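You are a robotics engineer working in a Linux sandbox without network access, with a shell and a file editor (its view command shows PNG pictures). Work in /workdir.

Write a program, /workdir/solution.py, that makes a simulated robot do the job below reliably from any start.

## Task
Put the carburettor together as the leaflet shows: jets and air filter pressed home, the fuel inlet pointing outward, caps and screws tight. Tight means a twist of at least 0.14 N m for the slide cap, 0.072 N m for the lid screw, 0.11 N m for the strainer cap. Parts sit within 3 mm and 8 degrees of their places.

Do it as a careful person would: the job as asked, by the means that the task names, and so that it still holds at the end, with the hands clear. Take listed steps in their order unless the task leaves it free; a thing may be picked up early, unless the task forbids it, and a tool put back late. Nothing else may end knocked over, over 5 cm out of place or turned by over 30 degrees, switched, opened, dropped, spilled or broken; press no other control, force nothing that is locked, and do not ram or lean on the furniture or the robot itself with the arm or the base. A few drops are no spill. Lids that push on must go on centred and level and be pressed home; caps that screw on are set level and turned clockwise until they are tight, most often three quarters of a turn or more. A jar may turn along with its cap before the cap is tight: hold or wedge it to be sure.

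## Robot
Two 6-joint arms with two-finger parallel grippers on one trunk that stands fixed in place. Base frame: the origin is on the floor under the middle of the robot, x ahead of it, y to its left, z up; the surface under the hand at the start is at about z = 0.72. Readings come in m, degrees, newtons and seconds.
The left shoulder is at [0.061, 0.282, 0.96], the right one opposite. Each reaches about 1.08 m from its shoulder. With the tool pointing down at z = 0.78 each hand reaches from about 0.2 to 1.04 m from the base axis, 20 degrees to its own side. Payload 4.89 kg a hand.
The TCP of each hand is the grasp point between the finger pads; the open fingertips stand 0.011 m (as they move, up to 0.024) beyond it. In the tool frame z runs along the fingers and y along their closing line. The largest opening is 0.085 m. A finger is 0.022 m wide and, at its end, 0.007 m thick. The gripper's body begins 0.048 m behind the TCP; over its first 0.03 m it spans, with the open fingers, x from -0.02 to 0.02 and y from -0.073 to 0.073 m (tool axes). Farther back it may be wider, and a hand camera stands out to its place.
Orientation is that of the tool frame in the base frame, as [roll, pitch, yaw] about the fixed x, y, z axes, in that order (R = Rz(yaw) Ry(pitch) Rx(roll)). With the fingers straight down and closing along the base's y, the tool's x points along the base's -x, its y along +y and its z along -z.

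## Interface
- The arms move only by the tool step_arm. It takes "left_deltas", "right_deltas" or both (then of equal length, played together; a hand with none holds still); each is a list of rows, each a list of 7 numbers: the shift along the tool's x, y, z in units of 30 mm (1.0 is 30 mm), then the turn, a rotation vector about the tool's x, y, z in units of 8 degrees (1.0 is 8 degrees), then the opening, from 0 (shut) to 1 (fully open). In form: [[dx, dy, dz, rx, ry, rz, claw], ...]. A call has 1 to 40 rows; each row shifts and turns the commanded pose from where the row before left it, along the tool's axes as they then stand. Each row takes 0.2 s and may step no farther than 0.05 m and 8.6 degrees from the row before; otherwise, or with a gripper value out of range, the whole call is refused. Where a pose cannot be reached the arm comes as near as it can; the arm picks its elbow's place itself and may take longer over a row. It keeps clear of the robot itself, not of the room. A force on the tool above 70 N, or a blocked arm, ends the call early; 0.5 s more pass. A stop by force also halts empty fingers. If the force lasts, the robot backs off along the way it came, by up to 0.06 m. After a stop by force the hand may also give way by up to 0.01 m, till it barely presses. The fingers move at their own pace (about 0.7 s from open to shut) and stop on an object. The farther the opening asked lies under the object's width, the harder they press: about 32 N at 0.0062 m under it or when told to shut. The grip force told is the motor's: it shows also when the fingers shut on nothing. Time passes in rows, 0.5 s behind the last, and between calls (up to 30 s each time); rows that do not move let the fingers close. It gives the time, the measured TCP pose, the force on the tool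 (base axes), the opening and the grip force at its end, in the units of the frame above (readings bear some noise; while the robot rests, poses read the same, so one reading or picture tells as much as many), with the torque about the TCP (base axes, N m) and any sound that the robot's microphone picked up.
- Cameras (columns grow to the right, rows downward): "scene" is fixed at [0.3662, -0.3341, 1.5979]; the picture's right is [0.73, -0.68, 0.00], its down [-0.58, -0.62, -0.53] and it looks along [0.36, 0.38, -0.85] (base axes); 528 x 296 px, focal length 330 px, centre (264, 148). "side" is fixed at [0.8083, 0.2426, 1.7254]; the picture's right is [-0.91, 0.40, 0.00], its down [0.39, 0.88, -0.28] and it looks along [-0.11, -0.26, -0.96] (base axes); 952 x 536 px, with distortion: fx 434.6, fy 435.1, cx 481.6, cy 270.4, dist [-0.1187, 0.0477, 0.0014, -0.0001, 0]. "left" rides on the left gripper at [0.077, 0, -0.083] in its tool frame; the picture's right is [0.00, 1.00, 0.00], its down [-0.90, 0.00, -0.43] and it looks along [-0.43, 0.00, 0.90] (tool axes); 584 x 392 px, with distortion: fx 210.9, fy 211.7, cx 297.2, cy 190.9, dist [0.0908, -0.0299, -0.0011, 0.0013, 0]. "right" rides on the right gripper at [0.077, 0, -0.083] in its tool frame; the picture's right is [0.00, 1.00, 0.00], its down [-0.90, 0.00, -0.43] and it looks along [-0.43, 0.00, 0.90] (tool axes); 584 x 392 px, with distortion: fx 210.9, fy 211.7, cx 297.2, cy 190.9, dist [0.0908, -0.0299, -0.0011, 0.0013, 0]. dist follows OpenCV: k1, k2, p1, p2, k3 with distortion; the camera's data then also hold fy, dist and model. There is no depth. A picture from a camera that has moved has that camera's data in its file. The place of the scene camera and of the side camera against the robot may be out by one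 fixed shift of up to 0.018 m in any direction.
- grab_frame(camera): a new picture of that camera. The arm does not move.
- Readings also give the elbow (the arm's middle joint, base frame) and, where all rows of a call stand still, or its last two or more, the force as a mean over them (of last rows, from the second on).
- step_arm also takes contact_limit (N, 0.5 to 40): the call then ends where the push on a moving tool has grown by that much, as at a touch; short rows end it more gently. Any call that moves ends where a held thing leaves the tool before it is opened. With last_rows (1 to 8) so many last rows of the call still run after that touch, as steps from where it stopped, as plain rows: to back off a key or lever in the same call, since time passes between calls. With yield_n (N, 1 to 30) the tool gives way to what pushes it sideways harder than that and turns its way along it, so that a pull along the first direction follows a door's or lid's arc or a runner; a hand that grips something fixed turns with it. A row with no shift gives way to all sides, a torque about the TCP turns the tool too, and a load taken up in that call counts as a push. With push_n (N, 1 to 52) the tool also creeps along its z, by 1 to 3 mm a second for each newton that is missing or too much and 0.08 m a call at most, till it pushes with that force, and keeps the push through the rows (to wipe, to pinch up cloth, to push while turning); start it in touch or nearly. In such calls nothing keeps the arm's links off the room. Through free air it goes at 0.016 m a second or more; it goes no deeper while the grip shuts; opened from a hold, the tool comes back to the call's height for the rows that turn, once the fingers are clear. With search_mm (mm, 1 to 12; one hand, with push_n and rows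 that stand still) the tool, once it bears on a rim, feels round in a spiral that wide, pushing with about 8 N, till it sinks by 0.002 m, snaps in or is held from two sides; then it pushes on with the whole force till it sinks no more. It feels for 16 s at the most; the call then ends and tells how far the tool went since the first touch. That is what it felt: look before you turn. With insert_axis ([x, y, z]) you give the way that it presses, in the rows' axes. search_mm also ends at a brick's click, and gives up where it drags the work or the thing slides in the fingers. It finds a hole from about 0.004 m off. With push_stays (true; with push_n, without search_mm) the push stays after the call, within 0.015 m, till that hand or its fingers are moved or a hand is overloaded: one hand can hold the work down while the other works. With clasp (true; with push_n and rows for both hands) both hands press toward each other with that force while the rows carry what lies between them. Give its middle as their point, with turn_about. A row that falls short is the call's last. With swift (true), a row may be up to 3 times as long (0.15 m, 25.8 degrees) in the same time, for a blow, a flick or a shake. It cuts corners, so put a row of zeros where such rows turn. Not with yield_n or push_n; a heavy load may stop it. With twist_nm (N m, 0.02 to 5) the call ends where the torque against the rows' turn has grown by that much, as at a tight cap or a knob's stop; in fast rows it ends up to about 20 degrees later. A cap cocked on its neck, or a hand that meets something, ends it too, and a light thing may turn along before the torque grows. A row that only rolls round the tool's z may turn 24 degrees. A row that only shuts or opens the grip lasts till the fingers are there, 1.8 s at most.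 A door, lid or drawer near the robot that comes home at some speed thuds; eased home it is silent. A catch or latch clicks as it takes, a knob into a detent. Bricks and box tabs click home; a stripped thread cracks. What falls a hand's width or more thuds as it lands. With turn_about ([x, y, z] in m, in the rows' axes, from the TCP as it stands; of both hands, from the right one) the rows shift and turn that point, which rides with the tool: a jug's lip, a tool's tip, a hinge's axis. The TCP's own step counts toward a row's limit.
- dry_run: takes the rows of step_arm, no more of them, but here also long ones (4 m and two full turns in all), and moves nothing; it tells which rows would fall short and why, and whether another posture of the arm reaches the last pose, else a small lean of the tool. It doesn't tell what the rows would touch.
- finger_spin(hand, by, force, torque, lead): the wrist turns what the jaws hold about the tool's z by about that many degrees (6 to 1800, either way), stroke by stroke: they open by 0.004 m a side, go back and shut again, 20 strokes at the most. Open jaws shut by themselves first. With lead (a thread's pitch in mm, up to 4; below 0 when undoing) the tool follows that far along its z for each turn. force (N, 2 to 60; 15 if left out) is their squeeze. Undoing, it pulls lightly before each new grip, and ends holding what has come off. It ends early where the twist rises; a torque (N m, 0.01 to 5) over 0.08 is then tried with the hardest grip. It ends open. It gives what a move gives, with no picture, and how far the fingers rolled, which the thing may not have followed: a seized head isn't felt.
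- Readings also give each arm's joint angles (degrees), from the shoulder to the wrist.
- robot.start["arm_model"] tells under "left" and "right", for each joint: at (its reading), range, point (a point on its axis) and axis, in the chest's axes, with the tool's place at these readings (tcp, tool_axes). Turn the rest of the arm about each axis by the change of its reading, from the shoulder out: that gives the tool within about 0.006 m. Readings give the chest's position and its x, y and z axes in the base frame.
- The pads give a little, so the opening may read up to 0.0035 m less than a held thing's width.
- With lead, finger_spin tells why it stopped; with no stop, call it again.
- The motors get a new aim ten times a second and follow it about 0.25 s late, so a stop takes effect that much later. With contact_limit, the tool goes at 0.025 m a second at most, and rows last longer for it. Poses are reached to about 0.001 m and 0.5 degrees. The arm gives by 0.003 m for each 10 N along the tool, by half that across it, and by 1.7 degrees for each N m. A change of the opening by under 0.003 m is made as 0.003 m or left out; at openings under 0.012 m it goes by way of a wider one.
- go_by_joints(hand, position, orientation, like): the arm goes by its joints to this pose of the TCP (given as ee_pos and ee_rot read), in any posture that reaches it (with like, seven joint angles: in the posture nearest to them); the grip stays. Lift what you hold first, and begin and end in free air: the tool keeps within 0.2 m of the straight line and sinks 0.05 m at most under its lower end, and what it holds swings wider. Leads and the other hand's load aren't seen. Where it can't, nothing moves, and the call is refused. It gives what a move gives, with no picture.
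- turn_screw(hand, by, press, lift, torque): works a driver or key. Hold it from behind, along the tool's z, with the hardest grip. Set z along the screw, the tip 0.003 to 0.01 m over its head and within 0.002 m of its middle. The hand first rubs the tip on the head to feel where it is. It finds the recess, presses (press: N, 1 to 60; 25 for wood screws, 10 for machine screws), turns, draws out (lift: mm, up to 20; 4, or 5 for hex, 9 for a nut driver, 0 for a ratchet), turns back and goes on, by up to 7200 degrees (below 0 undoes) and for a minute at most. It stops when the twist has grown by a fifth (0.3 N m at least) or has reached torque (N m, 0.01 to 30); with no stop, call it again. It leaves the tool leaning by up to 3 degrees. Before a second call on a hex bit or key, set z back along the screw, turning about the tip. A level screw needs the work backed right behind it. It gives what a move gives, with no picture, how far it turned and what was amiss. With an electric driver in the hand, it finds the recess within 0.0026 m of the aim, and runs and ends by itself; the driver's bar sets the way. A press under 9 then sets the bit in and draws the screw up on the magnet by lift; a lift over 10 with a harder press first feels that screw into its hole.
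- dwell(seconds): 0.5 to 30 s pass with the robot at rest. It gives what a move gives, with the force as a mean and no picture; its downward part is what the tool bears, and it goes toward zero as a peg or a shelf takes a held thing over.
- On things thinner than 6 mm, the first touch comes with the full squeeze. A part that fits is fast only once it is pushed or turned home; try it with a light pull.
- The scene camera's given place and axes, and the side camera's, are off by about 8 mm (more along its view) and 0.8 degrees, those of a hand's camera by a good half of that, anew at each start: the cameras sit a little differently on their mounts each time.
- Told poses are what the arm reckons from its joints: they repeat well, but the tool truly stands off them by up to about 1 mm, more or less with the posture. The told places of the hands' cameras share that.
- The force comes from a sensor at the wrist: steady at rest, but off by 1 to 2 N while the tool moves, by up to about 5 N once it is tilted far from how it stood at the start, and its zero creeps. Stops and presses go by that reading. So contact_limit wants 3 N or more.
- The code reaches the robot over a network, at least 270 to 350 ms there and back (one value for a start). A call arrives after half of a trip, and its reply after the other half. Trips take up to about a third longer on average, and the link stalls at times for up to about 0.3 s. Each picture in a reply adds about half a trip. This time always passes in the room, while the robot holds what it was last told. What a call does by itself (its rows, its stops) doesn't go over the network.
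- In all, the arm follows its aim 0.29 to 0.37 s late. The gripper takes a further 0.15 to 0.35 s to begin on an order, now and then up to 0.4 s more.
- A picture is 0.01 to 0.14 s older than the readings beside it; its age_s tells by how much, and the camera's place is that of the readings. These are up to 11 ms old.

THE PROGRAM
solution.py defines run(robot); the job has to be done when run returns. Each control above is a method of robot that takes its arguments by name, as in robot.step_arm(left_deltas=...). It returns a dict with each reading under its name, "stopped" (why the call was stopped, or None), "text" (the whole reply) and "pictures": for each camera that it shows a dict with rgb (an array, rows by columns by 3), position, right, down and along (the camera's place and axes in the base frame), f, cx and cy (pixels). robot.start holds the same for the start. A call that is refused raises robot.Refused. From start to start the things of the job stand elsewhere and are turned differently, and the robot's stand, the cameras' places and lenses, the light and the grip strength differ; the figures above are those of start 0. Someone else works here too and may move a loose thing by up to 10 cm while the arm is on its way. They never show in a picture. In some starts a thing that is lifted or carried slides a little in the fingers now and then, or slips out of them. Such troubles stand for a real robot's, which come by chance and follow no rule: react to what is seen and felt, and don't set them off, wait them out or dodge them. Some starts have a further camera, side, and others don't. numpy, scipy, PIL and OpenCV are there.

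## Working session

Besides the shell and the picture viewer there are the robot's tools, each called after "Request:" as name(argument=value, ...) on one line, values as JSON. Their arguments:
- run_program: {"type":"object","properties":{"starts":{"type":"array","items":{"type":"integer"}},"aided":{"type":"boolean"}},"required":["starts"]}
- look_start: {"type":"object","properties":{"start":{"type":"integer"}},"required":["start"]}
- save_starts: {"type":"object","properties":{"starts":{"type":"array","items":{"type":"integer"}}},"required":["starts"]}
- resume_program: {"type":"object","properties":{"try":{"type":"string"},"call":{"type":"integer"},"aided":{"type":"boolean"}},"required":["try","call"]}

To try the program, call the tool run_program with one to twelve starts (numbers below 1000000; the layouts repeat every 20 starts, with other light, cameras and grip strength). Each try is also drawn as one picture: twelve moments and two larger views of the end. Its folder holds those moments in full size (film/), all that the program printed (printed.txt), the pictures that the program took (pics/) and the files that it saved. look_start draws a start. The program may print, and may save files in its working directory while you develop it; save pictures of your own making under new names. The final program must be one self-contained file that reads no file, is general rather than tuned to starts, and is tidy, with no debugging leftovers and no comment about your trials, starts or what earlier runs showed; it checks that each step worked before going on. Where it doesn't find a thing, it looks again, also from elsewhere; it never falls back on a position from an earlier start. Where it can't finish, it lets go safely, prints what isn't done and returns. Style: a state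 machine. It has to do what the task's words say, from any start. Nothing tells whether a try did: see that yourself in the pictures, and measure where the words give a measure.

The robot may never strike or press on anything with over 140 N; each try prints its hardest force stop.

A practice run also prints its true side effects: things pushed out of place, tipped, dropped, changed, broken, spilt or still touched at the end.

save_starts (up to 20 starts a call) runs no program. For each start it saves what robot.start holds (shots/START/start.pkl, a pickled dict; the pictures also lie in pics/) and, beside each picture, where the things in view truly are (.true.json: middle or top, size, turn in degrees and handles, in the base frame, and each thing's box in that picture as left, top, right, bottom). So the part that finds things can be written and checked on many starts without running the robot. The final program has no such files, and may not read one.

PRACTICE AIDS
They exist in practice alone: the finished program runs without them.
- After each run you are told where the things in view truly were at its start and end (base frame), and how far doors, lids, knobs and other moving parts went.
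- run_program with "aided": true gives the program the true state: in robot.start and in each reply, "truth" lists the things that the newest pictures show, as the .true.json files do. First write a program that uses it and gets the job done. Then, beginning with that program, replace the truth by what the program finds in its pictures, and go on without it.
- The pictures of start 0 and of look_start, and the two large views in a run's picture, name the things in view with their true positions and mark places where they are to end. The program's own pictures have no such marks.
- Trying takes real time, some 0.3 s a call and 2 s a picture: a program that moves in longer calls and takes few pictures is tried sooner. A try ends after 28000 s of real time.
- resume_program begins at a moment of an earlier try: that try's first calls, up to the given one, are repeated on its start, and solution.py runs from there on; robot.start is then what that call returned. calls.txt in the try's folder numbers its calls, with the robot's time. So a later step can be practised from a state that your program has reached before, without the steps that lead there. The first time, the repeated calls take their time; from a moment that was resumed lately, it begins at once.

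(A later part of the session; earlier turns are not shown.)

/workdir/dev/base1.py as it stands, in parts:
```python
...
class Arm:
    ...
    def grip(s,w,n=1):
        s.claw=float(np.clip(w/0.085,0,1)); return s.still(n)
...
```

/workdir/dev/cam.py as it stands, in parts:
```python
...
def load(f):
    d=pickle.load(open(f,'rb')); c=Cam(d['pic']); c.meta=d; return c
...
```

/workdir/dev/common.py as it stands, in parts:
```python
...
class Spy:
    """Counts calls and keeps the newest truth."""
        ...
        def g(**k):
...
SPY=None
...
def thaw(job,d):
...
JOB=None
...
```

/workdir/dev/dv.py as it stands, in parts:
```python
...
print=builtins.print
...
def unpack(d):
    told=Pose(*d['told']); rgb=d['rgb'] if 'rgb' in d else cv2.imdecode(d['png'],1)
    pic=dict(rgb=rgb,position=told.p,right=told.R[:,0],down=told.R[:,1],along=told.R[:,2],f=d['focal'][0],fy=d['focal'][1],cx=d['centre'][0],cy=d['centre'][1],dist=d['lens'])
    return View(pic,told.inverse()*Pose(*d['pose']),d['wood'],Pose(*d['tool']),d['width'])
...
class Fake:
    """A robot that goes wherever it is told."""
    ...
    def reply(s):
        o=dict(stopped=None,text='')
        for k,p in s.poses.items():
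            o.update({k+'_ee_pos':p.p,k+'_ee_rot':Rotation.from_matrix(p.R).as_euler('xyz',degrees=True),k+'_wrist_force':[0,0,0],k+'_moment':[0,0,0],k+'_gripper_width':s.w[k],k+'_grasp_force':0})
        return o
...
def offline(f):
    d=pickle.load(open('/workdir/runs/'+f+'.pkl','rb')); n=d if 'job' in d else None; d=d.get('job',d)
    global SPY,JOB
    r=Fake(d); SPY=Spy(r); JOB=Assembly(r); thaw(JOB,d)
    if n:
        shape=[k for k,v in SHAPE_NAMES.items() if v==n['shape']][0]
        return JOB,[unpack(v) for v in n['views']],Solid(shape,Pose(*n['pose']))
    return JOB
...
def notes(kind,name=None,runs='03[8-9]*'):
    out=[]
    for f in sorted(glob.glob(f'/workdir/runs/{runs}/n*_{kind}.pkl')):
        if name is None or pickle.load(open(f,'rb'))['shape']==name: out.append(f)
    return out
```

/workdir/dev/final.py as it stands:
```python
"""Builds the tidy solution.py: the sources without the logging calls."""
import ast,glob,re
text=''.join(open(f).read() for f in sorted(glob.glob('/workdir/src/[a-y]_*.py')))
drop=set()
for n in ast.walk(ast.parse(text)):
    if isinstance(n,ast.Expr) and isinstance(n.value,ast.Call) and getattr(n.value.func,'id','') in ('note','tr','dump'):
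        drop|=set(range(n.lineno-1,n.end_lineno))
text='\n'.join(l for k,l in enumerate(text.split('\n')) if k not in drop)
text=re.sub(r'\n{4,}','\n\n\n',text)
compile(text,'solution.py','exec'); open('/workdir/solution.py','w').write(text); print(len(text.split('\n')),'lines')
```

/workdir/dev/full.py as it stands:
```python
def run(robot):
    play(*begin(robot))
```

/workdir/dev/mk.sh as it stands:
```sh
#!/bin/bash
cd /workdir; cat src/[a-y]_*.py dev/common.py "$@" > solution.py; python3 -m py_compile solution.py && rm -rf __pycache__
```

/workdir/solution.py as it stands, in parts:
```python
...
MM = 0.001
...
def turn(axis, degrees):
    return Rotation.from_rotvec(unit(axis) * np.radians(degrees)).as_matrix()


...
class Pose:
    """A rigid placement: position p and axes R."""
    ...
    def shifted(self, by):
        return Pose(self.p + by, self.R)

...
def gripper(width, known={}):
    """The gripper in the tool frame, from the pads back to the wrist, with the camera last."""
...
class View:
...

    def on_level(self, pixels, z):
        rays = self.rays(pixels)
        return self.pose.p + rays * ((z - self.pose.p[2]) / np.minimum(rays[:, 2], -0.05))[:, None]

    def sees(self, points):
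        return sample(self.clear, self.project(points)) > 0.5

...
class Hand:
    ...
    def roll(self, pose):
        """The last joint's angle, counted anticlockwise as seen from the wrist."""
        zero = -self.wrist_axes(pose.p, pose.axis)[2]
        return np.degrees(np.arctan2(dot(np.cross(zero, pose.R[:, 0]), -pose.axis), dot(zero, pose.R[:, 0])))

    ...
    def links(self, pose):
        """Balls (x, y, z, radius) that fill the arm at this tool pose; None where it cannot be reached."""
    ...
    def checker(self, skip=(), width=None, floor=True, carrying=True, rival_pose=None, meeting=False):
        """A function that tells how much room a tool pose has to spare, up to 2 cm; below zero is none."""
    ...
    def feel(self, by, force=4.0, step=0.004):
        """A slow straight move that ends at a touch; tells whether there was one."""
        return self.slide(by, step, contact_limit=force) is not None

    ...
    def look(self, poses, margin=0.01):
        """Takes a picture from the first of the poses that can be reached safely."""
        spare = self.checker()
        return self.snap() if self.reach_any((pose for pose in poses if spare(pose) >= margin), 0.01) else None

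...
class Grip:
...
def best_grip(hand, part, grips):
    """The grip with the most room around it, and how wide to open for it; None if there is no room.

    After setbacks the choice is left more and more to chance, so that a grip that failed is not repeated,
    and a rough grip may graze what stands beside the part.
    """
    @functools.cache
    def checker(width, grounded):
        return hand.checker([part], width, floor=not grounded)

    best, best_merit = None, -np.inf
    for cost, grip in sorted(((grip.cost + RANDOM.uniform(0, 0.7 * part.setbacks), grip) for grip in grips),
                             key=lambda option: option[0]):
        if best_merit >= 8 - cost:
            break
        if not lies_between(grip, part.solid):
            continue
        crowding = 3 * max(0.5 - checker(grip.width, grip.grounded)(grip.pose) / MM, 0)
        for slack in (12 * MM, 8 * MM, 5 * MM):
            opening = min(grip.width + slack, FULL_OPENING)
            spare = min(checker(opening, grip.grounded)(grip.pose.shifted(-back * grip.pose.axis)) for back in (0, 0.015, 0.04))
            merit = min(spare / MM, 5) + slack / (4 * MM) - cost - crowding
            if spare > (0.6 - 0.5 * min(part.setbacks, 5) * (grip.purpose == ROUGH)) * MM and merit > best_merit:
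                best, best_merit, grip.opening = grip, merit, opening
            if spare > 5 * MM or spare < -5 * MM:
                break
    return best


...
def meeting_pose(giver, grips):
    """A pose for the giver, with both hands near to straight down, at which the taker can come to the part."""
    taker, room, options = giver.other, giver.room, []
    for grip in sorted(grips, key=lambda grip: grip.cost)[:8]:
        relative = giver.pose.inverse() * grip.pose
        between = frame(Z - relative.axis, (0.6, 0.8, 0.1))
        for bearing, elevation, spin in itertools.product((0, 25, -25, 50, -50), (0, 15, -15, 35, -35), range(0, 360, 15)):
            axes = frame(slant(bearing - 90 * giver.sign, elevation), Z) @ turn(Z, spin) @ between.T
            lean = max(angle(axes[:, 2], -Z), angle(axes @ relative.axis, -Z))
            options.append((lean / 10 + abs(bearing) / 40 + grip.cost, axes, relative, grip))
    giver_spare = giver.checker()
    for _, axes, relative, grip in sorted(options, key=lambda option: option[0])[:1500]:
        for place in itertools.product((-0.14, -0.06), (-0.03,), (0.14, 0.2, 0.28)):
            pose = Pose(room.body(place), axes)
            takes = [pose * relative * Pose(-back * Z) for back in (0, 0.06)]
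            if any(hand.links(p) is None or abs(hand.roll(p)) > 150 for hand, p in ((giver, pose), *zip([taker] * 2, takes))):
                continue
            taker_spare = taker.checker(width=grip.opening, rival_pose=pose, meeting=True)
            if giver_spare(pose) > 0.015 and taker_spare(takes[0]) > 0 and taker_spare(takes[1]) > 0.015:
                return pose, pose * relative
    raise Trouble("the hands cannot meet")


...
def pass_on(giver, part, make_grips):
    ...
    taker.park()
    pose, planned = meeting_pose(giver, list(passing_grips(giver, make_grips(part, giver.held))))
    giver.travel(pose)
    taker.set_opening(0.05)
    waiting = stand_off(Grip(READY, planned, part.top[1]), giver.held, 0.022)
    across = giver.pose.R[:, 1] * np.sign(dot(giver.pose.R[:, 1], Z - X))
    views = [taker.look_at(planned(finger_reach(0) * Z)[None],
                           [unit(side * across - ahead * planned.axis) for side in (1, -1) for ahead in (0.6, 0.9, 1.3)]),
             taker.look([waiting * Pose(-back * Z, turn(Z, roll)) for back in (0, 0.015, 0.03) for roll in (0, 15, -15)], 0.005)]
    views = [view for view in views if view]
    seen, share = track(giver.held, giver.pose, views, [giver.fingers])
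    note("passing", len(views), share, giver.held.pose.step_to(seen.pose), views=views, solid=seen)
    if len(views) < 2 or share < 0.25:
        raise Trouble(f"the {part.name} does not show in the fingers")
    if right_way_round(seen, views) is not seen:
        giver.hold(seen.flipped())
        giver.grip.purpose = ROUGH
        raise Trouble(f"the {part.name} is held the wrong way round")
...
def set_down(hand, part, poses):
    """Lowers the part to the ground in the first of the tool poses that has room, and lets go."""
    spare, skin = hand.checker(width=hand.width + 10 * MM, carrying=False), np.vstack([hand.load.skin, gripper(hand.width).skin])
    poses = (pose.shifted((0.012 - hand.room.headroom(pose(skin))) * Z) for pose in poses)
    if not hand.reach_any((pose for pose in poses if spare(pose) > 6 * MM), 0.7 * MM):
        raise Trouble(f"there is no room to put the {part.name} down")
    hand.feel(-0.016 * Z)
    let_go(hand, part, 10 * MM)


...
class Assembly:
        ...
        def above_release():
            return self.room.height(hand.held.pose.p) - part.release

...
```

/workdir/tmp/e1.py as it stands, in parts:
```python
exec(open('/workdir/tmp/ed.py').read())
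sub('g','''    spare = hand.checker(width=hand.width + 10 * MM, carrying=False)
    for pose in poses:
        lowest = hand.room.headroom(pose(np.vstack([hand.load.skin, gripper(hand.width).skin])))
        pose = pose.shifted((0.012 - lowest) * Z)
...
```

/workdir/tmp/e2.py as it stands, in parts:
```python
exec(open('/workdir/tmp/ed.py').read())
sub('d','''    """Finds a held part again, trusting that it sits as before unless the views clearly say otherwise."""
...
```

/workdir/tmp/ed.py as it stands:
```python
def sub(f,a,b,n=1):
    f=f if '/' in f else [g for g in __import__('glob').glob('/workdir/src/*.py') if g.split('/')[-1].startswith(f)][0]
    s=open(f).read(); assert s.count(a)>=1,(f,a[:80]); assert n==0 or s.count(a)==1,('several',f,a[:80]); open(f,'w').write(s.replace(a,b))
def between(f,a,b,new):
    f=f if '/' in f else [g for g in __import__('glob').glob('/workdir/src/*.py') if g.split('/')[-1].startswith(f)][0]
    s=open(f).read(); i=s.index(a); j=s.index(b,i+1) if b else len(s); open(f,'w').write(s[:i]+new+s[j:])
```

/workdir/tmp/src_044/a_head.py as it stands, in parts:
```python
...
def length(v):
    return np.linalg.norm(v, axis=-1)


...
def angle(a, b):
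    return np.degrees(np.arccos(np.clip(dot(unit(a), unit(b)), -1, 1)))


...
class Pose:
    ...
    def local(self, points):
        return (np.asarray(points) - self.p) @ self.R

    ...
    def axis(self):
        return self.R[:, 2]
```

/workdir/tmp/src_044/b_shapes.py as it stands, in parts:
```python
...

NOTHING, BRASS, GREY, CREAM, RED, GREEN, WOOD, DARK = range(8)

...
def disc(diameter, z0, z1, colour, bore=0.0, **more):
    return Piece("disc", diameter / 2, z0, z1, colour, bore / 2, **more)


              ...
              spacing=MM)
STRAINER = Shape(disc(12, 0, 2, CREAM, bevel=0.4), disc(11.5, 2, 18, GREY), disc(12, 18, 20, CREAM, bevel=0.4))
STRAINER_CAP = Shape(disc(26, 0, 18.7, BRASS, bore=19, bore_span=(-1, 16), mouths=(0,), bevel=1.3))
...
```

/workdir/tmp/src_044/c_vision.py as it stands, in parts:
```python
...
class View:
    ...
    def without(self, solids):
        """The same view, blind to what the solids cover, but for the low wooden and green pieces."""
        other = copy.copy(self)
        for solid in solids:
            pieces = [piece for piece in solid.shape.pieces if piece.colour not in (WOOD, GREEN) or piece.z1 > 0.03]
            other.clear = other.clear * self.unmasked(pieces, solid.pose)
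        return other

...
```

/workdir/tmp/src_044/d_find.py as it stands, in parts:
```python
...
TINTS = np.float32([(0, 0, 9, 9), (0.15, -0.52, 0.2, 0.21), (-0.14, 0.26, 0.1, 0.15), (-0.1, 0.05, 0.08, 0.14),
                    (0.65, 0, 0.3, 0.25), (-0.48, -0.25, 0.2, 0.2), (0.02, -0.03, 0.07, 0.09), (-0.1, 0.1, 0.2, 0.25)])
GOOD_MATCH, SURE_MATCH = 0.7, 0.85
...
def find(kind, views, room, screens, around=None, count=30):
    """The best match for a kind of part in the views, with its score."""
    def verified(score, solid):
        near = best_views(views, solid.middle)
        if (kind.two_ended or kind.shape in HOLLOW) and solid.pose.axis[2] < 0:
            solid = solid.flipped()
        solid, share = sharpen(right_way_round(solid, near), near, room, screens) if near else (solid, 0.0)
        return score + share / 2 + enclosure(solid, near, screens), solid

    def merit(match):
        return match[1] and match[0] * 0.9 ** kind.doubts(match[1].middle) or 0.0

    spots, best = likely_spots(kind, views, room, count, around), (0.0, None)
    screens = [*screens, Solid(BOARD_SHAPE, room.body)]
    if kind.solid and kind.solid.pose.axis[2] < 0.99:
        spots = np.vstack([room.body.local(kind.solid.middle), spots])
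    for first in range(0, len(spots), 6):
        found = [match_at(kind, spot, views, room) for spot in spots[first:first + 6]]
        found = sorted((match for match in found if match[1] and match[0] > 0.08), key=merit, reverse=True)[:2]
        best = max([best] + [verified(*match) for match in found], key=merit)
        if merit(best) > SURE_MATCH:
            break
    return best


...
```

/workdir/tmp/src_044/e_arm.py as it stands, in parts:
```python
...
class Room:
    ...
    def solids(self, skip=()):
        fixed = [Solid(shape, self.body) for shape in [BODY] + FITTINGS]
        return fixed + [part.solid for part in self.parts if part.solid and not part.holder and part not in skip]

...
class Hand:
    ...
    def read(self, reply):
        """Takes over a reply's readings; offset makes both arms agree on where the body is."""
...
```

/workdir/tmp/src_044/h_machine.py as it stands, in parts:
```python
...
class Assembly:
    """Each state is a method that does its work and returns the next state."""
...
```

```bash
cd /workdir && cat > tmp/e3.py <<'EOF'
exec(open('/workdir/tmp/ed.py').read())
sub('b','NOTHING, BRASS, GREY, CREAM, RED, GREEN, WOOD, DARK = range(8)','NOTHING, BRASS, GREY, CREAM, RED, GREEN, WOOD, DARK, GAUZE = range(9)')
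sub('b','disc(11.5, 2, 18, GREY)','disc(11.5, 2, 18, GAUZE)')
sub('d','''(0.02, -0.03, 0.07, 0.09), (-0.1, 0.1, 0.2, 0.25)])''','''(0.02, -0.03, 0.07, 0.09), (-0.1, 0.1, 0.2, 0.25),
                    (-0.09, 0.11, 0.09, 0.16)])''')
sub('d','''    if kind.solid and kind.solid.pose.axis[2] < 0.99:
''','''    if kind.solid:
''')
EOF
python3 tmp/e3.py; cat > tmp/t10.py <<'EOF'
exec(open('/workdir/dev/dv.py').read())
import multiprocessing as mp
def one(f):
    n=pickle.load(open(f,'rb')); d=n['job']
    global SPY,JOB
    r=Fake(d); SPY=Spy(r); job=JOB=Assembly(SPY); thaw(job,d); room=job.room
    views=[unpack(v) for v in n['views']]
    nxt=sorted(g for g in glob.glob(os.path.dirname(f)+'/c*.pkl') if int(g[-8:-4])>=d['n'])[0]
    thaw(job,pickle.load(open(nxt,'rb')))
    part=[p for p in room.parts if p.shape is STRAINER][0]; true=part.solid
    views=[v.without(room.solids([part])) for v in views]; part.solid=None; out=[]
    for tint in (TINTS[GREY].copy(),np.float32((-0.09, 0.11, 0.09, 0.16))):
        TINTS[GAUZE]=tint
        s,so=find(part,views,room,room.solids([part]))
        s2,so2=find(part,[v.without([true]) for v in views],room,room.solids([part]),count=12)
        out.append(f'{s:.2f} off {length(so.middle-true.middle)*1e3:.0f} tilt {angle(so.pose.axis,Z):.0f} false {s2:.2f} {so2 and (room.body.local(so2.middle)*1e3).round()}')
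    return f[14:26]+' '+' | '.join(out)
fs=[sorted(glob.glob(d+'/n*_survey.pkl'))[0] for d in sorted(glob.glob('/workdir/runs/044_*'))+sorted(glob.glob('/workdir/runs/041_*'))]
with mp.Pool(2) as p:
    for r in p.imap(one,fs): print(r,flush=True)
EOF
time python3 tmp/t10.py
```

```text
044_start110 1.12 off 0 tilt 88 false 0.40 [136.  -8.  -3.] | 1.08 off 0 tilt 88 false 0.47 [ 27. 394.  -5.]
044_start111 0.95 off 0 tilt 0 false 0.38 [128.  72.  -4.] | 1.13 off 0 tilt 0 false 0.52 [-103.  505.   -6.]
044_start112 1.01 off 0 tilt 0 false 0.52 [ 151. -103.   -5.] | 1.19 off 0 tilt 0 false 0.62 [ 131. -182.   -2.]
044_start113 0.90 off 0 tilt 0 false 0.43 [-77. 506.  -6.] | 1.08 off 0 tilt 0 false 0.46 [-103.  501.   -6.]
044_start114 0.76 off 0 tilt 0 false 0.44 [ 127. -109.    4.] | 1.00 off 0 tilt 0 false 0.54 [ 127. -109.    8.]
044_start115 0.95 off 0 tilt 0 false 0.40 [-156.  497.   -6.] | 1.10 off 0 tilt 0 false 0.48 [-150.  496.   -6.]
044_start116 0.77 off 3 tilt 16 false 0.52 [ 131. -197.   -1.] | 1.05 off 3 tilt 17 false 0.65 [128. 165.   8.]
044_start117 1.08 off 0 tilt 84 false 0.42 [-129.  486.   -6.] | 1.16 off 0 tilt 84 false 0.47 [129. 337.  -4.]
044_start118 0.95 off 0 tilt 0 false 0.51 [131. 154.  -3.] | 1.19 off 0 tilt 0 false 0.57 [126. 151.   9.]
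044_start119 1.02 off 0 tilt 0 false 0.47 [150. 349.  -6.] | 1.18 off 0 tilt 0 false 0.59 [-80. -58.   6.]
041_start61/ 0.86 off 3 tilt 20 false 0.46 [ -6. 512.  -6.] | 1.12 off 0 tilt 0 false 0.57 [ -5. 512.  -6.]
041_start62/ 1.10 off 2 tilt 0 false 0.49 [-100.  505.   -6.] | 1.28 off 2 tilt 0 false 0.49 [ 16. 411.  -6.]
041_start63/ 0.97 off 0 tilt 0 false 0.35 [ 93. 520.  -6.] | 1.22 off 0 tilt 0 false 0.54 [129. 337.  -5.]
041_start64/ 0.93 off 0 tilt 0 false 0.34 [ 126. -231.    6.] | 1.18 off 0 tilt 0 false 0.31 [ 126. -231.    4.]
041_start68/ 0.98 off 0 tilt 0 false 0.45 [-176. -441.   -6.] | 1.12 off 0 tilt 0 false 0.45 [-172. -438.   -6.]
041_start70/ 1.15 off 0 tilt 89 false 0.49 [ 80. 518.  -6.] | 1.04 off 0 tilt 87 false 0.58 [ 80. 521.  -6.]
041_start74/ 0.88 off 0 tilt 0 false 0.32 [-104.  505.   -6.] | 1.07 off 0 tilt 0 false 0.44 [-154.  327.    0.]
041_start77/ 1.32 off 0 tilt 88 false 0.57 [124. 167.   6.] | 1.41 off 0 tilt 89 false 0.61 [-23. 508.  -6.]
041_start78/ 0.89 off 0 tilt 0 false 0.41 [-44. 510.  -6.] | 1.21 off 0 tilt 0 false 0.51 [ 127. -139.    7.]
041_start79/ 0.75 off 0 tilt 0 false 0.46 [133. 351.  -5.] | 0.95 off 0 tilt 0 false 0.53 [-103.  505.   -6.]
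real	1m57.222s
user	3m34.560s
sys	0m4.802s
```

```bash
cd /workdir && cat > tmp/t11.py <<'EOF'
exec(open('/workdir/dev/dv.py').read())
import multiprocessing as mp
def one(f):
    job,views,old=offline(f[len('/workdir/runs/'):-4]); part=job.part; room=job.room
    if 'failed' not in f: part.solid=old
    e=part.solid.middle
    s,so=find(part,views:=[v.without(room.solids([part])) for v in views],room,room.solids([part]),(e,0.015+part.shape.reach/2),2)
    return f'{f[14:]} {s:.2f} {so and (room.body.local(so.middle)*1e3).round()} {so and angle(so.pose.axis,Z):.0f} was {(room.body.local(old.middle)*1e3).round()}'
fs=notes('locate*','fuel strainer','04[4]_*')+notes('locate?failed','fuel strainer','04[13]_*')
with mp.Pool(2) as p:
    for r in p.imap(one,fs): print(r)
EOF
python3 tmp/t11.py; python3 tmp/t6.py | cut -c1-150 | head -19
```

```text
044_start110/n0840_locate.pkl 1.38 [-23. 414.  -6.] 89 was [-23. 414.  -6.]
044_start111/n0899_locate.pkl 1.34 [-109.  116.   10.] 0 was [-109.  116.   10.]
044_start112/n0786_locate failed.pkl 0.75 [-94.  -7.  10.] 0 was [-157.  -34.    6.]
041_start61/n0850_held.pkl strainer prior [ 1.5 -0.6  0.1] old [ 0.2 -0.  -0.8] new [ 0.1  0.  -0.7] 0.75
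041_start62/n0821_held.pkl strainer prior [ 1.6 -1.2 -0.1] old [-0.6 -0.8 -1.3] new [-0.6 -0.9 -1.3] 0.75
041_start64/n0858_held.pkl strainer prior [-1.1 -0.4  0.2] old [ 0.3 -1.5 -0.5] new [ 0.3 -1.6 -0.5] 0.65
041_start68/n0845_held.pkl strainer prior [-0.1  0.2  0.3] old [ 1.4 -0.3 -0.8] new [ 1.5 -0.3 -0.8] 0.75
041_start78/n0877_held.pkl strainer prior [ 1.2 -0.5  0.2] old [ 0.6  0.4 -0.7] new [ 0.6  0.3 -0.6] 0.75
041_start79/n0817_held.pkl strainer prior [ 1.9 -0.4  0.8] old [-6.9 -8.4 -4.9] new [ 0.3 -0.8 -1.2] 0.79
041_start79/n0828_held.pkl strainer prior [-7.3 -7.9 -5.2] old [-11.4 -12.3 -17.2] new [ 0.3 -0.5 -0.6] 0.75
041_start79/n0837_held.pkl strainer prior [-10.6 -12.9 -17.4] old [-14.  -15.9 -32.1] new [-13.4 -15.4 -34.2] 0.67
041_start79/n0929_held.pkl strainer prior [ 1.  -0.9 -0.6] old [ 0.8 -0.2 -1.1] new [ 0.9 -0.1 -1.1] 0.79
043_start60/n0818_held.pkl strainer prior [ 0.1 -0.5 -0.2] old [-0.2  0.1 -3. ] new [-0.5 -0.2 -0.9] 0.74
043_start65/n0883_held.pkl strainer prior [ 1.3 -1.   0.8] old [-0.2  0.3  0.5] new [-0.1  0.3  0.4] 0.80
043_start66/n0789_held.pkl strainer prior [0.2 0.3 1.1] old [-8.1 -8.6 -3.5] new [ 0.2  0.7 -1.4] 0.68
043_start66/n0796_held.pkl strainer prior [-8.1 -8.4 -4.3] old [-11.1 -12.1  -4.5] new [-5.3 -5.4 -5.8] 0.57
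043_start66/n0987_held.pkl strainer prior [ 0.7  0.9 -1.1] old [ 1.   1.7 -2. ] new [ 1.   1.7 -2.1] 0.78
043_start67/n0839_held.pkl strainer prior [ 1.4 -0.1  0.4] old [ 0.5  1.3 -0.3] new [ 0.6  0.9 -1.9] 0.68
043_start72/n1013_held.pkl strainer prior [0.5 0.2 0.1] old [-1.1 -0.9 -1.4] new [ 0.1  0.5 -0.1] 0.63
043_start73/n0862_held.pkl strainer prior [ 1.  -1.3 -0.7] old [ 0.3  0.6 -0.8] new [ 0.3  0.4 -0.7] 0.78
043_start75/n0878_held.pkl strainer prior [-2.3  0.8 -0.4] old [-0.5 -0.  -1.8] new [-0.5 -0.  -1.8] 0.72
043_start76/n0845_held.pkl strainer prior [0.5 0.6 0.8] old [-0.1  0.8 -1. ] new [-0.3 -0.2 -0.4] 0.69multiprocessing.pool.RemoteTraceback: 
"""
Traceback (most recent call last):
  File "/workdir/tmp/t11.py", line 8, in one
    return f'{f[14:]} {s:.2f} {so and (room.body.local(so.middle)*1e3).round()} {so and angle(so.pose.axis,Z):.0f} was {(room.body.local(old.middle)*1e3).round()}'
                                                                                ^^^^^^^^^^^^^^^^^^^^^^^^^^^^^^^^^^
TypeError: unsupported format string passed to NoneType.__format__
"""

The above exception was the direct cause of the following exception:

Traceback (most recent call last):
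  File "/workdir/tmp/t11.py", line 11, in <module>
    for r in p.imap(one,fs): print(r)
             ~~~~~~^^^^^^^^
TypeError: unsupported format string passed to NoneType.__format__
```

```bash
cd /workdir && cat > dev/lint.py <<'EOF'
import ast,collections,re
src=open('/workdir/solution.py').read(); tree=ast.parse(src)
for k,l in enumerate(src.split('\n')):
    if len(l)>125: print('long',k+1,len(l),l.strip()[:60])
loads=collections.Counter(n.id for n in ast.walk(tree) if isinstance(n,ast.Name) and isinstance(n.ctx,ast.Load))
attrs=collections.Counter(n.attr for n in ast.walk(tree) if isinstance(n,ast.Attribute) and isinstance(n.ctx,ast.Load))
for n in tree.body:
    if isinstance(n,(ast.FunctionDef,ast.ClassDef)) and not loads[n.name] and n.name!='run': print('unused def',n.name)
    if isinstance(n,ast.Assign):
        for t in ast.walk(n):
            if isinstance(t,ast.Name) and isinstance(t.ctx,ast.Store) and not loads[t.id]: print('unused const',t.id)
    if isinstance(n,ast.ClassDef):
        for m in n.body:
            if isinstance(m,ast.FunctionDef) and not m.name.startswith('__') and not attrs[m.name]: print('unused method',n.name,m.name)
for n in ast.walk(tree):
    if isinstance(n,ast.Attribute) and isinstance(n.ctx,ast.Store) and not attrs[n.attr]: print('unused attr',n.attr,n.lineno)
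    if isinstance(n,ast.FunctionDef):
        st={t.id for t in ast.walk(n) if isinstance(t,ast.Name) and isinstance(t.ctx,ast.Store)}|{a.arg for a in n.args.args}
        ld={t.id for t in ast.walk(n) if isinstance(t,ast.Name) and isinstance(t.ctx,ast.Load)}
        for v in st-ld-{'_','self'}: print('unused local',n.name,v,n.lineno)
import builtins
defined={t.id for t in ast.walk(tree) if isinstance(t,ast.Name) and isinstance(t.ctx,ast.Store)}|{a.arg for a in ast.walk(tree) if isinstance(a,ast.arg)}|{n.name for n in ast.walk(tree) if isinstance(n,(ast.FunctionDef,ast.ClassDef,ast.ExceptHandler))}|{(a.asname or a.name) for n in ast.walk(tree) if isinstance(n,(ast.Import,ast.ImportFrom)) for a in n.names}
print('undefined',set(loads)-defined-set(dir(builtins)))
print([w for w in re.findall(r'(?i)\b(?:trial|earlier run|debug|start \d+|open\(|pickle|truth)\w*',src)])
EOF
python3 dev/final.py && python3 dev/lint.py
```

```text
2225 lines
long 1522 128 spare = min(checker(opening, grip.grounded)(grip.pose.shifte
long 1644 126 if any(hand.links(p) is None or abs(hand.roll(p)) > 150 for 
long 1677 129 taker.look([waiting * Pose(-back * Z, turn(Z, roll)) for bac
long 1720 129 spare, skin = hand.checker(width=hand.width + 10 * MM, carry
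unused method View on_level
unused local survey score 1926
unused local insert touched 2061
unused attr force 1050
unused attr reply 1051
undefined set()
[]
```

```bash
cd /workdir && cat > tmp/e4.py <<'EOF'
exec(open('/workdir/tmp/ed.py').read())
between('c','    def on_level(','    def sees(','')
sub('f','''            spare = min(checker(opening, grip.grounded)(grip.pose.shifted(-back * grip.pose.axis)) for back in (0, 0.015, 0.04))
''','''            spare = min(checker(opening, grip.grounded)(grip.pose * Pose(-back * Z)) for back in (0, 0.015, 0.04))
''')
sub('g','''            if any(hand.links(p) is None or abs(hand.roll(p)) > 150 for hand, p in ((giver, pose), *zip([taker] * 2, takes))):
''','''            stations = zip((giver, taker, taker), (pose, *takes))
            if any(hand.links(station) is None or abs(hand.roll(station)) > 150 for hand, station in stations):
''')
sub('g','''             taker.look([waiting * Pose(-back * Z, turn(Z, roll)) for back in (0, 0.015, 0.03) for roll in (0, 15, -15)], 0.005)]
''','''             taker.look([waiting * Pose(-back * Z, turn(Z, roll))
                         for back in (0, 0.015, 0.03) for roll in (0, 15, -15)], 5 * MM)]
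''')
sub('g','''    spare, skin = hand.checker(width=hand.width + 10 * MM, carrying=False), np.vstack([hand.load.skin, gripper(hand.width).skin])
''','''    spare = hand.checker(width=hand.width + 10 * MM, carrying=False)
    skin = np.vstack([hand.load.skin, gripper(hand.width).skin])
''')
sub('/workdir/dev/final.py',"text=re.sub(",'''for a,b in (('score, part.solid = find(part, views, room, room.solids())','_, part.solid = find(part, views, room, room.solids())'),
            ('touched = hand.feel(-(above_release()','hand.feel(-(above_release()'),
            ("""        self.force, self.moment = np.array(reply[side + "_wrist_force"]), np.array(reply[side + "_moment"])
        self.width, self.reply = reply[side + "_gripper_width"], reply
""","""        self.moment, self.width = np.array(reply[side + "_moment"]), reply[side + "_gripper_width"]
""")):
    assert text.count(a)==1,a; text=text.replace(a,b)
text=re.sub(''')
EOF
python3 tmp/e4.py && python3 dev/final.py && python3 dev/lint.py; awk 'length>120' solution.py | wc -l; dev/mk.sh dev/full.py
```

```text
2223 lines
unused method View rays
undefined set()
[]
22
```

Request:
run_program(starts=[100,101,102,103,104,105,106,107,108,109])

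```text
start 100: the program ran to its end; ended at 3471 s after 1128 calls; force stops 0; side effects: none; picture: runs/045_start100/film.png
truly, at the start (base frame, m): throttle slide middle [0.785, -0.166, 0.75], turned -142.0 degrees; slide spring middle [0.857, -0.116, 0.748], turned -158.0 degrees; float middle [0.844, 0.086, 0.749], turned -90.0 degrees; lid gasket middle [0.79, 0.275, 0.745], turned -90.0 degrees; chamber lid middle [0.78, 0.349, 0.748], turned -90.0 degrees; fuel strainer middle [0.646, 0.027, 0.742], turned -49.0 degrees; slide cap middle [0.845, -0.199, 0.743], turned 178.0 degrees; main jet middle [0.817, -0.066, 0.737], turned 27.0 degrees; idle jet middle [0.77, -0.087, 0.736], turned -54.0 degrees; air filter middle [0.718, -0.283, 0.753], turned 73.0 degrees; lid screw middle [0.689, -0.084, 0.735], turned -34.0 degrees; lid screw middle [0.672, 0.249, 0.735], turned 99.0 degrees; strainer cap middle [0.763, 0.407, 0.741], turned -177.0 degrees; cross screwdriver middle [0.63, -0.185, 0.747], turned -90.0 degrees; carburettor body middle [0.74, 0.05, 0.775], turned -90.0 degrees; carburettor board middle [0.725, 0.05, 0.739], turned -90.0 degrees
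truly, at the end (base frame, m): float middle [0.844, 0.086, 0.749], turned -90.0 degrees; lid gasket middle [0.79, 0.275, 0.745], turned -90.0 degrees; chamber lid middle [0.78, 0.349, 0.748], turned -90.0 degrees; fuel strainer middle [0.646, 0.027, 0.742], turned -49.0 degrees; slide cap middle [0.845, -0.199, 0.743], turned 178.0 degrees; main jet middle [0.817, -0.066, 0.737], turned 27.0 degrees; air filter middle [0.718, -0.283, 0.753], turned 73.0 degrees; lid screw middle [0.672, 0.249, 0.735], turned 99.0 degrees; strainer cap middle [0.763, 0.407, 0.741], turned -177.0 degrees; cross screwdriver middle [0.63, -0.185, 0.747], turned -90.0 degrees

start 101: the program ran to its end; ended at 3886 s after 1214 calls; force stops 0; side effects: none; picture: runs/045_start101/film.png
truly, at the start (base frame, m): throttle slide middle [0.791, 0.086, 0.75], turned -98.0 degrees; slide spring middle [0.715, -0.035, 0.748], turned -142.0 degrees; float middle [0.8, 0.139, 0.749], turned 155.0 degrees; lid gasket middle [0.74, 0.375, 0.745], turned -90.0 degrees; chamber lid middle [0.724, 0.471, 0.748], turned 165.0 degrees; fuel strainer middle [0.637, 0.419, 0.742], turned 144.0 degrees; slide cap middle [0.582, 0.056, 0.743], turned 59.0 degrees; main jet middle [0.721, -0.064, 0.737], turned -56.0 degrees; idle jet middle [0.794, -0.02, 0.736], turned 24.0 degrees; air filter middle [0.669, -0.151, 0.753], turned -165.0 degrees; lid screw middle [0.703, 0.556, 0.723], turned 128.0 degrees; lid screw middle [0.593, 0.207, 0.735], turned -144.0 degrees; strainer cap middle [0.655, 0.53, 0.741], turned 98.0 degrees; cross screwdriver middle [0.58, -0.085, 0.747], turned -90.0 degrees; carburettor body middle [0.69, 0.15, 0.775], turned -90.0 degrees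; carburettor board middle [0.675, 0.15, 0.739], turned -90.0 degrees
truly, at the end (base frame, m): lid gasket middle [0.689, 0.203, 0.807], turned 90.0 degrees; chamber lid middle [0.69, 0.207, 0.823], turned -90.0 degrees; slide cap middle [0.69, 0.149, 0.821], turned 12.0 degrees; main jet middle [0.704, 0.116, 0.793], turned -119.0 degrees; idle jet middle [0.676, 0.115, 0.797], turned -170.0 degrees; air filter middle [0.638, 0.149, 0.815], turned 68.0 degrees; lid screw middle [0.66, 0.203, 0.808], turned 59.0 degrees; lid screw middle [0.72, 0.204, 0.808], turned -97.0 degrees; strainer cap middle [0.69, 0.203, 0.841], turned 72.0 degrees; old engine middle [0.685, -0.606, 0.852], turned -90.0 degrees; cross screwdriver middle [0.581, -0.085, 0.747], turned -89.0 degrees

start 102: the program ran to its end; ended at 2881 s after 944 calls; force stops 0; side effects: none; picture: runs/045_start102/film.png
truly, at the start (base frame, m): throttle slide middle [0.777, -0.079, 0.75], turned -36.0 degrees; slide spring middle [0.834, 0.071, 0.748], turned -147.0 degrees; float middle [0.743, 0.214, 0.749], turned 136.0 degrees; lid gasket middle [0.79, 0.275, 0.745], turned -90.0 degrees; chamber lid middle [0.839, 0.383, 0.748], turned 143.0 degrees; fuel strainer middle [0.691, 0.264, 0.742], turned -84.0 degrees; slide cap middle [0.697, -0.159, 0.743], turned 20.0 degrees; main jet middle [0.849, -0.146, 0.737], turned 14.0 degrees; idle jet middle [0.861, -0.033, 0.736], turned 84.0 degrees; air filter middle [0.753, -0.283, 0.753], turned -117.0 degrees; lid screw middle [0.639, 0.17, 0.735], turned 90.0 degrees; lid screw middle [0.721, 0.33, 0.735], turned 90.0 degrees; strainer cap middle [0.758, 0.482, 0.73], turned -104.0 degrees; cross screwdriver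 middle [0.63, -0.185, 0.747], turned -90.0 degrees; carburettor body middle [0.74, 0.05, 0.775], turned -90.0 degrees; carburettor board middle [0.725, 0.05, 0.739], turned -90.0 degrees
truly, at the end (base frame, m): lid gasket middle [0.741, 0.103, 0.807], turned 89.0 degrees; chamber lid middle [0.74, 0.107, 0.823], turned -91.0 degrees; slide cap middle [0.74, 0.049, 0.821], turned -162.0 degrees; main jet middle [0.754, 0.015, 0.793], turned -118.0 degrees; idle jet middle [0.726, 0.015, 0.797], turned -167.0 degrees; air filter middle [0.688, 0.049, 0.815], turned 84.0 degrees; strainer cap middle [0.74, 0.103, 0.841], turned -95.0 degrees; cross screwdriver middle [0.631, -0.184, 0.747], turned -90.0 degrees

start 103: the program ran to its end; ended at 2935 s after 952 calls; force stops 0; side effects: none; picture: runs/045_start103/film.png
truly, at the start (base frame, m): throttle slide middle [0.772, -0.037, 0.75], turned 35.0 degrees; slide spring middle [0.789, 0.125, 0.748], turned 8.0 degrees; float middle [0.795, 0.315, 0.749], turned 116.0 degrees; lid gasket middle [0.74, 0.375, 0.745], turned -90.0 degrees; chamber lid middle [0.738, 0.529, 0.748], turned 179.0 degrees; fuel strainer middle [0.787, 0.446, 0.742], turned -94.0 degrees; slide cap middle [0.743, -0.214, 0.743], turned 73.0 degrees; main jet middle [0.793, 0.005, 0.737], turned -55.0 degrees; idle jet middle [0.833, 0.079, 0.724], turned -157.0 degrees; air filter middle [0.669, -0.189, 0.753], turned 142.0 degrees; lid screw middle [0.664, 0.468, 0.735], turned 84.0 degrees; lid screw middle [0.816, 0.456, 0.729], turned -25.0 degrees; strainer cap middle [0.582, 0.37, 0.741], turned -151.0 degrees; cross screwdriver middle [0.58, -0.085, 0.747], turned -90.0 degrees; carburettor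 body middle [0.69, 0.15, 0.775], turned -90.0 degrees; carburettor board middle [0.675, 0.15, 0.739], turned -90.0 degrees
truly, at the end (base frame, m): lid gasket middle [0.69, 0.203, 0.807], turned -90.0 degrees; chamber lid middle [0.69, 0.207, 0.823], turned -90.0 degrees; slide cap middle [0.69, 0.149, 0.821], turned -63.0 degrees; main jet middle [0.704, 0.115, 0.793], turned -148.0 degrees; idle jet middle [0.676, 0.115, 0.797], turned 49.0 degrees; air filter middle [0.638, 0.149, 0.815], turned 35.0 degrees; lid screw middle [0.66, 0.203, 0.808], turned 66.0 degrees; lid screw middle [0.72, 0.203, 0.808], turned -159.0 degrees; strainer cap middle [0.69, 0.203, 0.841], turned 162.0 degrees; old engine middle [0.685, -0.606, 0.852], turned -90.0 degrees; cross screwdriver middle [0.579, -0.085, 0.747], turned -90.0 degrees

start 104: the program ran to its end; ended at 3060 s after 991 calls; force stops 0; side effects: none; picture: runs/045_start104/film.png
truly, at the start (base frame, m): throttle slide middle [0.792, 0.137, 0.75], turned 97.0 degrees; slide spring middle [0.684, -0.113, 0.748], turned -175.0 degrees; float middle [0.779, 0.204, 0.749], turned -18.0 degrees; lid gasket middle [0.74, 0.275, 0.745], turned -90.0 degrees; chamber lid middle [0.827, 0.368, 0.742], turned 175.0 degrees; fuel strainer middle [0.741, 0.357, 0.742], turned -174.0 degrees; slide cap middle [0.825, -0.204, 0.737], turned 134.0 degrees; main jet middle [0.802, -0.061, 0.737], turned 6.0 degrees; idle jet middle [0.741, -0.083, 0.736], turned 49.0 degrees; air filter middle [0.723, -0.281, 0.753], turned -107.0 degrees; lid screw middle [0.625, 0.234, 0.735], turned 59.0 degrees; lid screw middle [0.584, 0.23, 0.735], turned -149.0 degrees; strainer cap middle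 [0.647, 0.435, 0.741], turned -58.0 degrees; cross screwdriver middle [0.58, -0.185, 0.747], turned -90.0 degrees; carburettor body middle [0.69, 0.05, 0.775], turned -90.0 degrees; carburettor board middle [0.675, 0.05, 0.739], turned -90.0 degrees
truly, at the end (base frame, m): lid gasket middle [0.69, 0.103, 0.807], turned 89.0 degrees; chamber lid middle [0.69, 0.107, 0.823], turned -90.0 degrees; slide cap middle [0.69, 0.049, 0.821], turned -3.0 degrees; main jet middle [0.704, 0.015, 0.793], turned -120.0 degrees; idle jet middle [0.676, 0.015, 0.797], turned 166.0 degrees; air filter middle [0.638, 0.049, 0.815], turned 101.0 degrees; lid screw middle [0.66, 0.103, 0.808], turned 91.0 degrees; strainer cap middle [0.69, 0.103, 0.841], turned -111.0 degrees; cross screwdriver middle [0.582, -0.186, 0.747], turned -91.0 degrees

start 105: the program ran to its end; ended at 4836 s after 1641 calls; force stops 0; side effects: none; picture: runs/045_start105/film.png
truly, at the start (base frame, m): throttle slide middle [0.673, -0.011, 0.75], turned 161.0 degrees; slide spring middle [0.74, 0.031, 0.748], turned 147.0 degrees; float middle [0.616, 0.369, 0.749], turned 168.0 degrees; lid gasket middle [0.69, 0.375, 0.745], turned -90.0 degrees; chamber lid middle [0.68, 0.449, 0.748], turned -90.0 degrees; fuel strainer middle [0.759, 0.446, 0.742], turned -126.0 degrees; slide cap middle [0.738, -0.103, 0.743], turned -169.0 degrees; main jet middle [0.732, 0.093, 0.737], turned -34.0 degrees; idle jet middle [0.735, 0.165, 0.736], turned 11.0 degrees; air filter middle [0.645, -0.192, 0.753], turned 102.0 degrees; lid screw middle [0.57, 0.265, 0.735], turned 130.0 degrees; lid screw middle [0.665, 0.52, 0.735], turned 62.0 degrees; strainer cap middle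 [0.548, 0.371, 0.741], turned 74.0 degrees; cross screwdriver middle [0.53, -0.085, 0.747], turned -90.0 degrees; carburettor body middle [0.64, 0.15, 0.775], turned -90.0 degrees; carburettor board middle [0.625, 0.15, 0.739], turned -90.0 degrees
truly, at the end (base frame, m): lid gasket middle [0.641, 0.204, 0.807], turned 90.0 degrees; chamber lid middle [0.641, 0.208, 0.823], turned -90.0 degrees; slide cap middle [0.641, 0.15, 0.821], turned 37.0 degrees; main jet middle [0.655, 0.116, 0.793], turned -119.0 degrees; idle jet middle [0.627, 0.116, 0.797], turned 166.0 degrees; air filter middle [0.591, -0.179, 0.753], turned -119.0 degrees; lid screw middle [0.611, 0.204, 0.808], turned 123.0 degrees; lid screw middle [0.671, 0.204, 0.808], turned -50.0 degrees; strainer cap middle [0.641, 0.204, 0.841], turned 28.0 degrees; old engine middle [0.635, -0.606, 0.852], turned -90.0 degrees; cross screwdriver middle [0.531, -0.086, 0.747], turned -90.0 degrees; carburettor body middle [0.641, 0.15, 0.775], turned -90.0 degrees; carburettor board middle [0.625, 0.15, 0.739], turned -90.0 degrees

start 106: the program ran to its end; ended at 3060 s after 980 calls; force stops 0; side effects: none; picture: runs/045_start106/film.png
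truly, at the start (base frame, m): throttle slide middle [0.744, -0.028, 0.75], turned -61.0 degrees; slide spring middle [0.738, -0.095, 0.748], turned 84.0 degrees; float middle [0.681, 0.211, 0.749], turned -54.0 degrees; lid gasket middle [0.69, 0.275, 0.745], turned -90.0 degrees; chamber lid middle [0.557, 0.202, 0.748], turned 3.0 degrees; fuel strainer middle [0.535, 0.028, 0.742], turned 9.0 degrees; slide cap middle [0.59, -0.273, 0.743], turned -109.0 degrees; main jet middle [0.66, -0.133, 0.737], turned 76.0 degrees; idle jet middle [0.746, -0.066, 0.736], turned 26.0 degrees; air filter middle [0.67, -0.314, 0.753], turned -168.0 degrees; lid screw middle [0.541, 0.31, 0.735], turned 165.0 degrees; lid screw middle [0.551, 0.116, 0.735], turned 30.0 degrees; strainer cap middle [0.69, 0.374, 0.741], turned 129.0 degrees; cross screwdriver middle [0.53, -0.185, 0.747], turned -90.0 degrees; carburettor body middle [0.64, 0.05, 0.775], turned -90.0 degrees; carburettor board middle [0.625, 0.05, 0.739], turned -90.0 degrees
truly, at the end (base frame, m): lid gasket middle [0.641, 0.104, 0.807], turned -90.0 degrees; chamber lid middle [0.641, 0.108, 0.823], turned -90.0 degrees; slide cap middle [0.641, 0.05, 0.821], turned 74.0 degrees; main jet middle [0.654, 0.016, 0.793], turned -150.0 degrees; idle jet middle [0.626, 0.016, 0.797], turned 165.0 degrees; air filter middle [0.589, 0.05, 0.815], turned 33.0 degrees; lid screw middle [0.611, 0.104, 0.808], turned 153.0 degrees; lid screw middle [0.671, 0.104, 0.808], turned 83.0 degrees; strainer cap middle [0.641, 0.104, 0.841], turned 99.0 degrees; cross screwdriver middle [0.534, -0.184, 0.747], turned -90.0 degrees; old engine middle [0.635, -0.706, 0.852], turned -90.0 degrees

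start 107: the program ran to its end; ended at 2999 s after 955 calls; force stops 0; side effects: none; picture: runs/045_start107/film.png
truly, at the start (base frame, m): throttle slide middle [0.751, -0.034, 0.75], turned 149.0 degrees; slide spring middle [0.739, 0.048, 0.748], turned -102.0 degrees; float middle [0.669, 0.238, 0.749], turned -136.0 degrees; lid gasket middle [0.69, 0.325, 0.745], turned -90.0 degrees; chamber lid middle [0.612, 0.465, 0.748], turned 121.0 degrees; fuel strainer middle [0.721, 0.405, 0.742], turned 147.0 degrees; slide cap middle [0.726, -0.185, 0.743], turned 61.0 degrees; main jet middle [0.619, -0.086, 0.737], turned -62.0 degrees; idle jet middle [0.752, -0.104, 0.736], turned 23.0 degrees; air filter middle [0.64, -0.213, 0.753], turned -15.0 degrees; lid screw middle [0.701, 0.451, 0.735], turned 104.0 degrees; lid screw middle [0.697, 0.473, 0.735], turned 51.0 degrees; strainer cap middle [0.56, 0.25, 0.741], turned -24.0 degrees; carburettor body middle [0.64, 0.1, 0.775], turned -90.0 degrees; cross screwdriver middle [0.53, -0.135, 0.747], turned -90.0 degrees; carburettor board middle [0.625, 0.1, 0.739], turned -90.0 degrees
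truly, at the end (base frame, m): lid gasket middle [0.64, 0.153, 0.807], turned 90.0 degrees; chamber lid middle [0.64, 0.157, 0.823], turned -90.0 degrees; slide cap middle [0.64, 0.099, 0.821], turned -134.0 degrees; main jet middle [0.654, 0.065, 0.793], turned -180.0 degrees; idle jet middle [0.626, 0.065, 0.797], turned -164.0 degrees; air filter middle [0.588, 0.099, 0.815], turned 177.0 degrees; lid screw middle [0.67, 0.153, 0.808], turned 63.0 degrees; lid screw middle [0.61, 0.153, 0.808], turned 119.0 degrees; strainer cap middle [0.64, 0.153, 0.841], turned -94.0 degrees; cross screwdriver middle [0.529, -0.136, 0.747], turned -90.0 degrees; old engine middle [0.635, -0.656, 0.852], turned -90.0 degrees; carburettor body middle [0.64, 0.099, 0.775], turned -90.0 degrees

start 108: the program ran to its end; ended at 5124 s after 1645 calls; force stops 0; side effects: none; picture: runs/045_start108/film.png
truly, at the start (base frame, m): throttle slide middle [0.734, -0.021, 0.75], turned -65.0 degrees; slide spring middle [0.796, -0.007, 0.748], turned -133.0 degrees; float middle [0.704, 0.238, 0.749], turned 77.0 degrees; lid gasket middle [0.74, 0.325, 0.745], turned -90.0 degrees; chamber lid middle [0.72, 0.5, 0.745], turned 102.0 degrees; fuel strainer middle [0.585, 0.273, 0.742], turned -21.0 degrees; slide cap middle [0.781, -0.186, 0.743], turned -13.0 degrees; main jet middle [0.72, -0.073, 0.737], turned 27.0 degrees; idle jet middle [0.7, -0.04, 0.736], turned 2.0 degrees; air filter middle [0.704, -0.175, 0.753], turned 116.0 degrees; lid screw middle [0.585, 0.096, 0.735], turned -160.0 degrees; lid screw middle [0.624, 0.352, 0.735], turned 21.0 degrees; strainer cap middle [0.796, 0.455, 0.741], turned 102.0 degrees; cross screwdriver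 middle [0.58, -0.135, 0.747], turned -90.0 degrees; carburettor body middle [0.69, 0.1, 0.775], turned -90.0 degrees; carburettor board middle [0.675, 0.1, 0.739], turned -90.0 degrees
truly, at the end (base frame, m): lid gasket middle [0.69, 0.154, 0.807], turned -90.0 degrees; chamber lid middle [0.691, 0.158, 0.823], turned -90.0 degrees; slide cap middle [0.69, 0.1, 0.821], turned -126.0 degrees; main jet middle [0.704, 0.066, 0.793], turned -148.0 degrees; idle jet middle [0.676, 0.066, 0.797], turned 166.0 degrees; air filter middle [0.638, 0.1, 0.815], turned 4.0 degrees; lid screw middle [0.72, 0.154, 0.808], turned -165.0 degrees; lid screw middle [0.66, 0.154, 0.808], turned 91.0 degrees; strainer cap middle [0.691, 0.154, 0.841], turned 3.0 degrees; cross screwdriver middle [0.58, -0.134, 0.747], turned -90.0 degrees; old engine middle [0.685, -0.656, 0.852], turned -90.0 degrees

start 109: the program ran to its end; ended at 3533 s after 1096 calls; force stops 0; side effects: none; picture: runs/045_start109/film.png
truly, at the start (base frame, m): throttle slide middle [0.782, -0.168, 0.75], turned -148.0 degrees; slide spring middle [0.783, 0.073, 0.748], turned -115.0 degrees; float middle [0.783, -0.086, 0.749], turned 43.0 degrees; lid gasket middle [0.74, 0.275, 0.745], turned -90.0 degrees; chamber lid middle [0.794, 0.361, 0.748], turned -1.0 degrees; fuel strainer middle [0.634, 0.398, 0.742], turned 9.0 degrees; slide cap middle [0.704, -0.209, 0.743], turned -11.0 degrees; main jet middle [0.687, -0.064, 0.737], turned -102.0 degrees; idle jet middle [0.781, 0.045, 0.736], turned 0.0 degrees; air filter middle [0.707, -0.295, 0.753], turned -88.0 degrees; lid screw middle [0.757, 0.436, 0.735], turned 112.0 degrees; lid screw middle [0.689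, 0.317, 0.735], turned -1.0 degrees; strainer cap middle [0.689, 0.406, 0.741], turned 43.0 degrees; cross screwdriver middle [0.58, -0.185, 0.747], turned -90.0 degrees; carburettor body middle [0.69, 0.05, 0.775], turned -90.0 degrees; carburettor board middle [0.675, 0.05, 0.739], turned -90.0 degrees
truly, at the end (base frame, m): lid gasket middle [0.689, 0.103, 0.807], turned -89.0 degrees; chamber lid middle [0.689, 0.107, 0.823], turned -88.0 degrees; slide cap middle [0.69, 0.049, 0.821], turned 162.0 degrees; main jet middle [0.704, 0.015, 0.793], turned -120.0 degrees; idle jet middle [0.676, 0.015, 0.797], turned 117.0 degrees; air filter middle [0.638, 0.049, 0.815], turned 154.0 degrees; lid screw middle [0.659, 0.103, 0.808], turned 76.0 degrees; lid screw middle [0.719, 0.103, 0.808], turned 119.0 degrees; strainer cap middle [0.689, 0.103, 0.841], turned 111.0 degrees; cross screwdriver middle [0.58, -0.185, 0.747], turned -90.0 degrees
```

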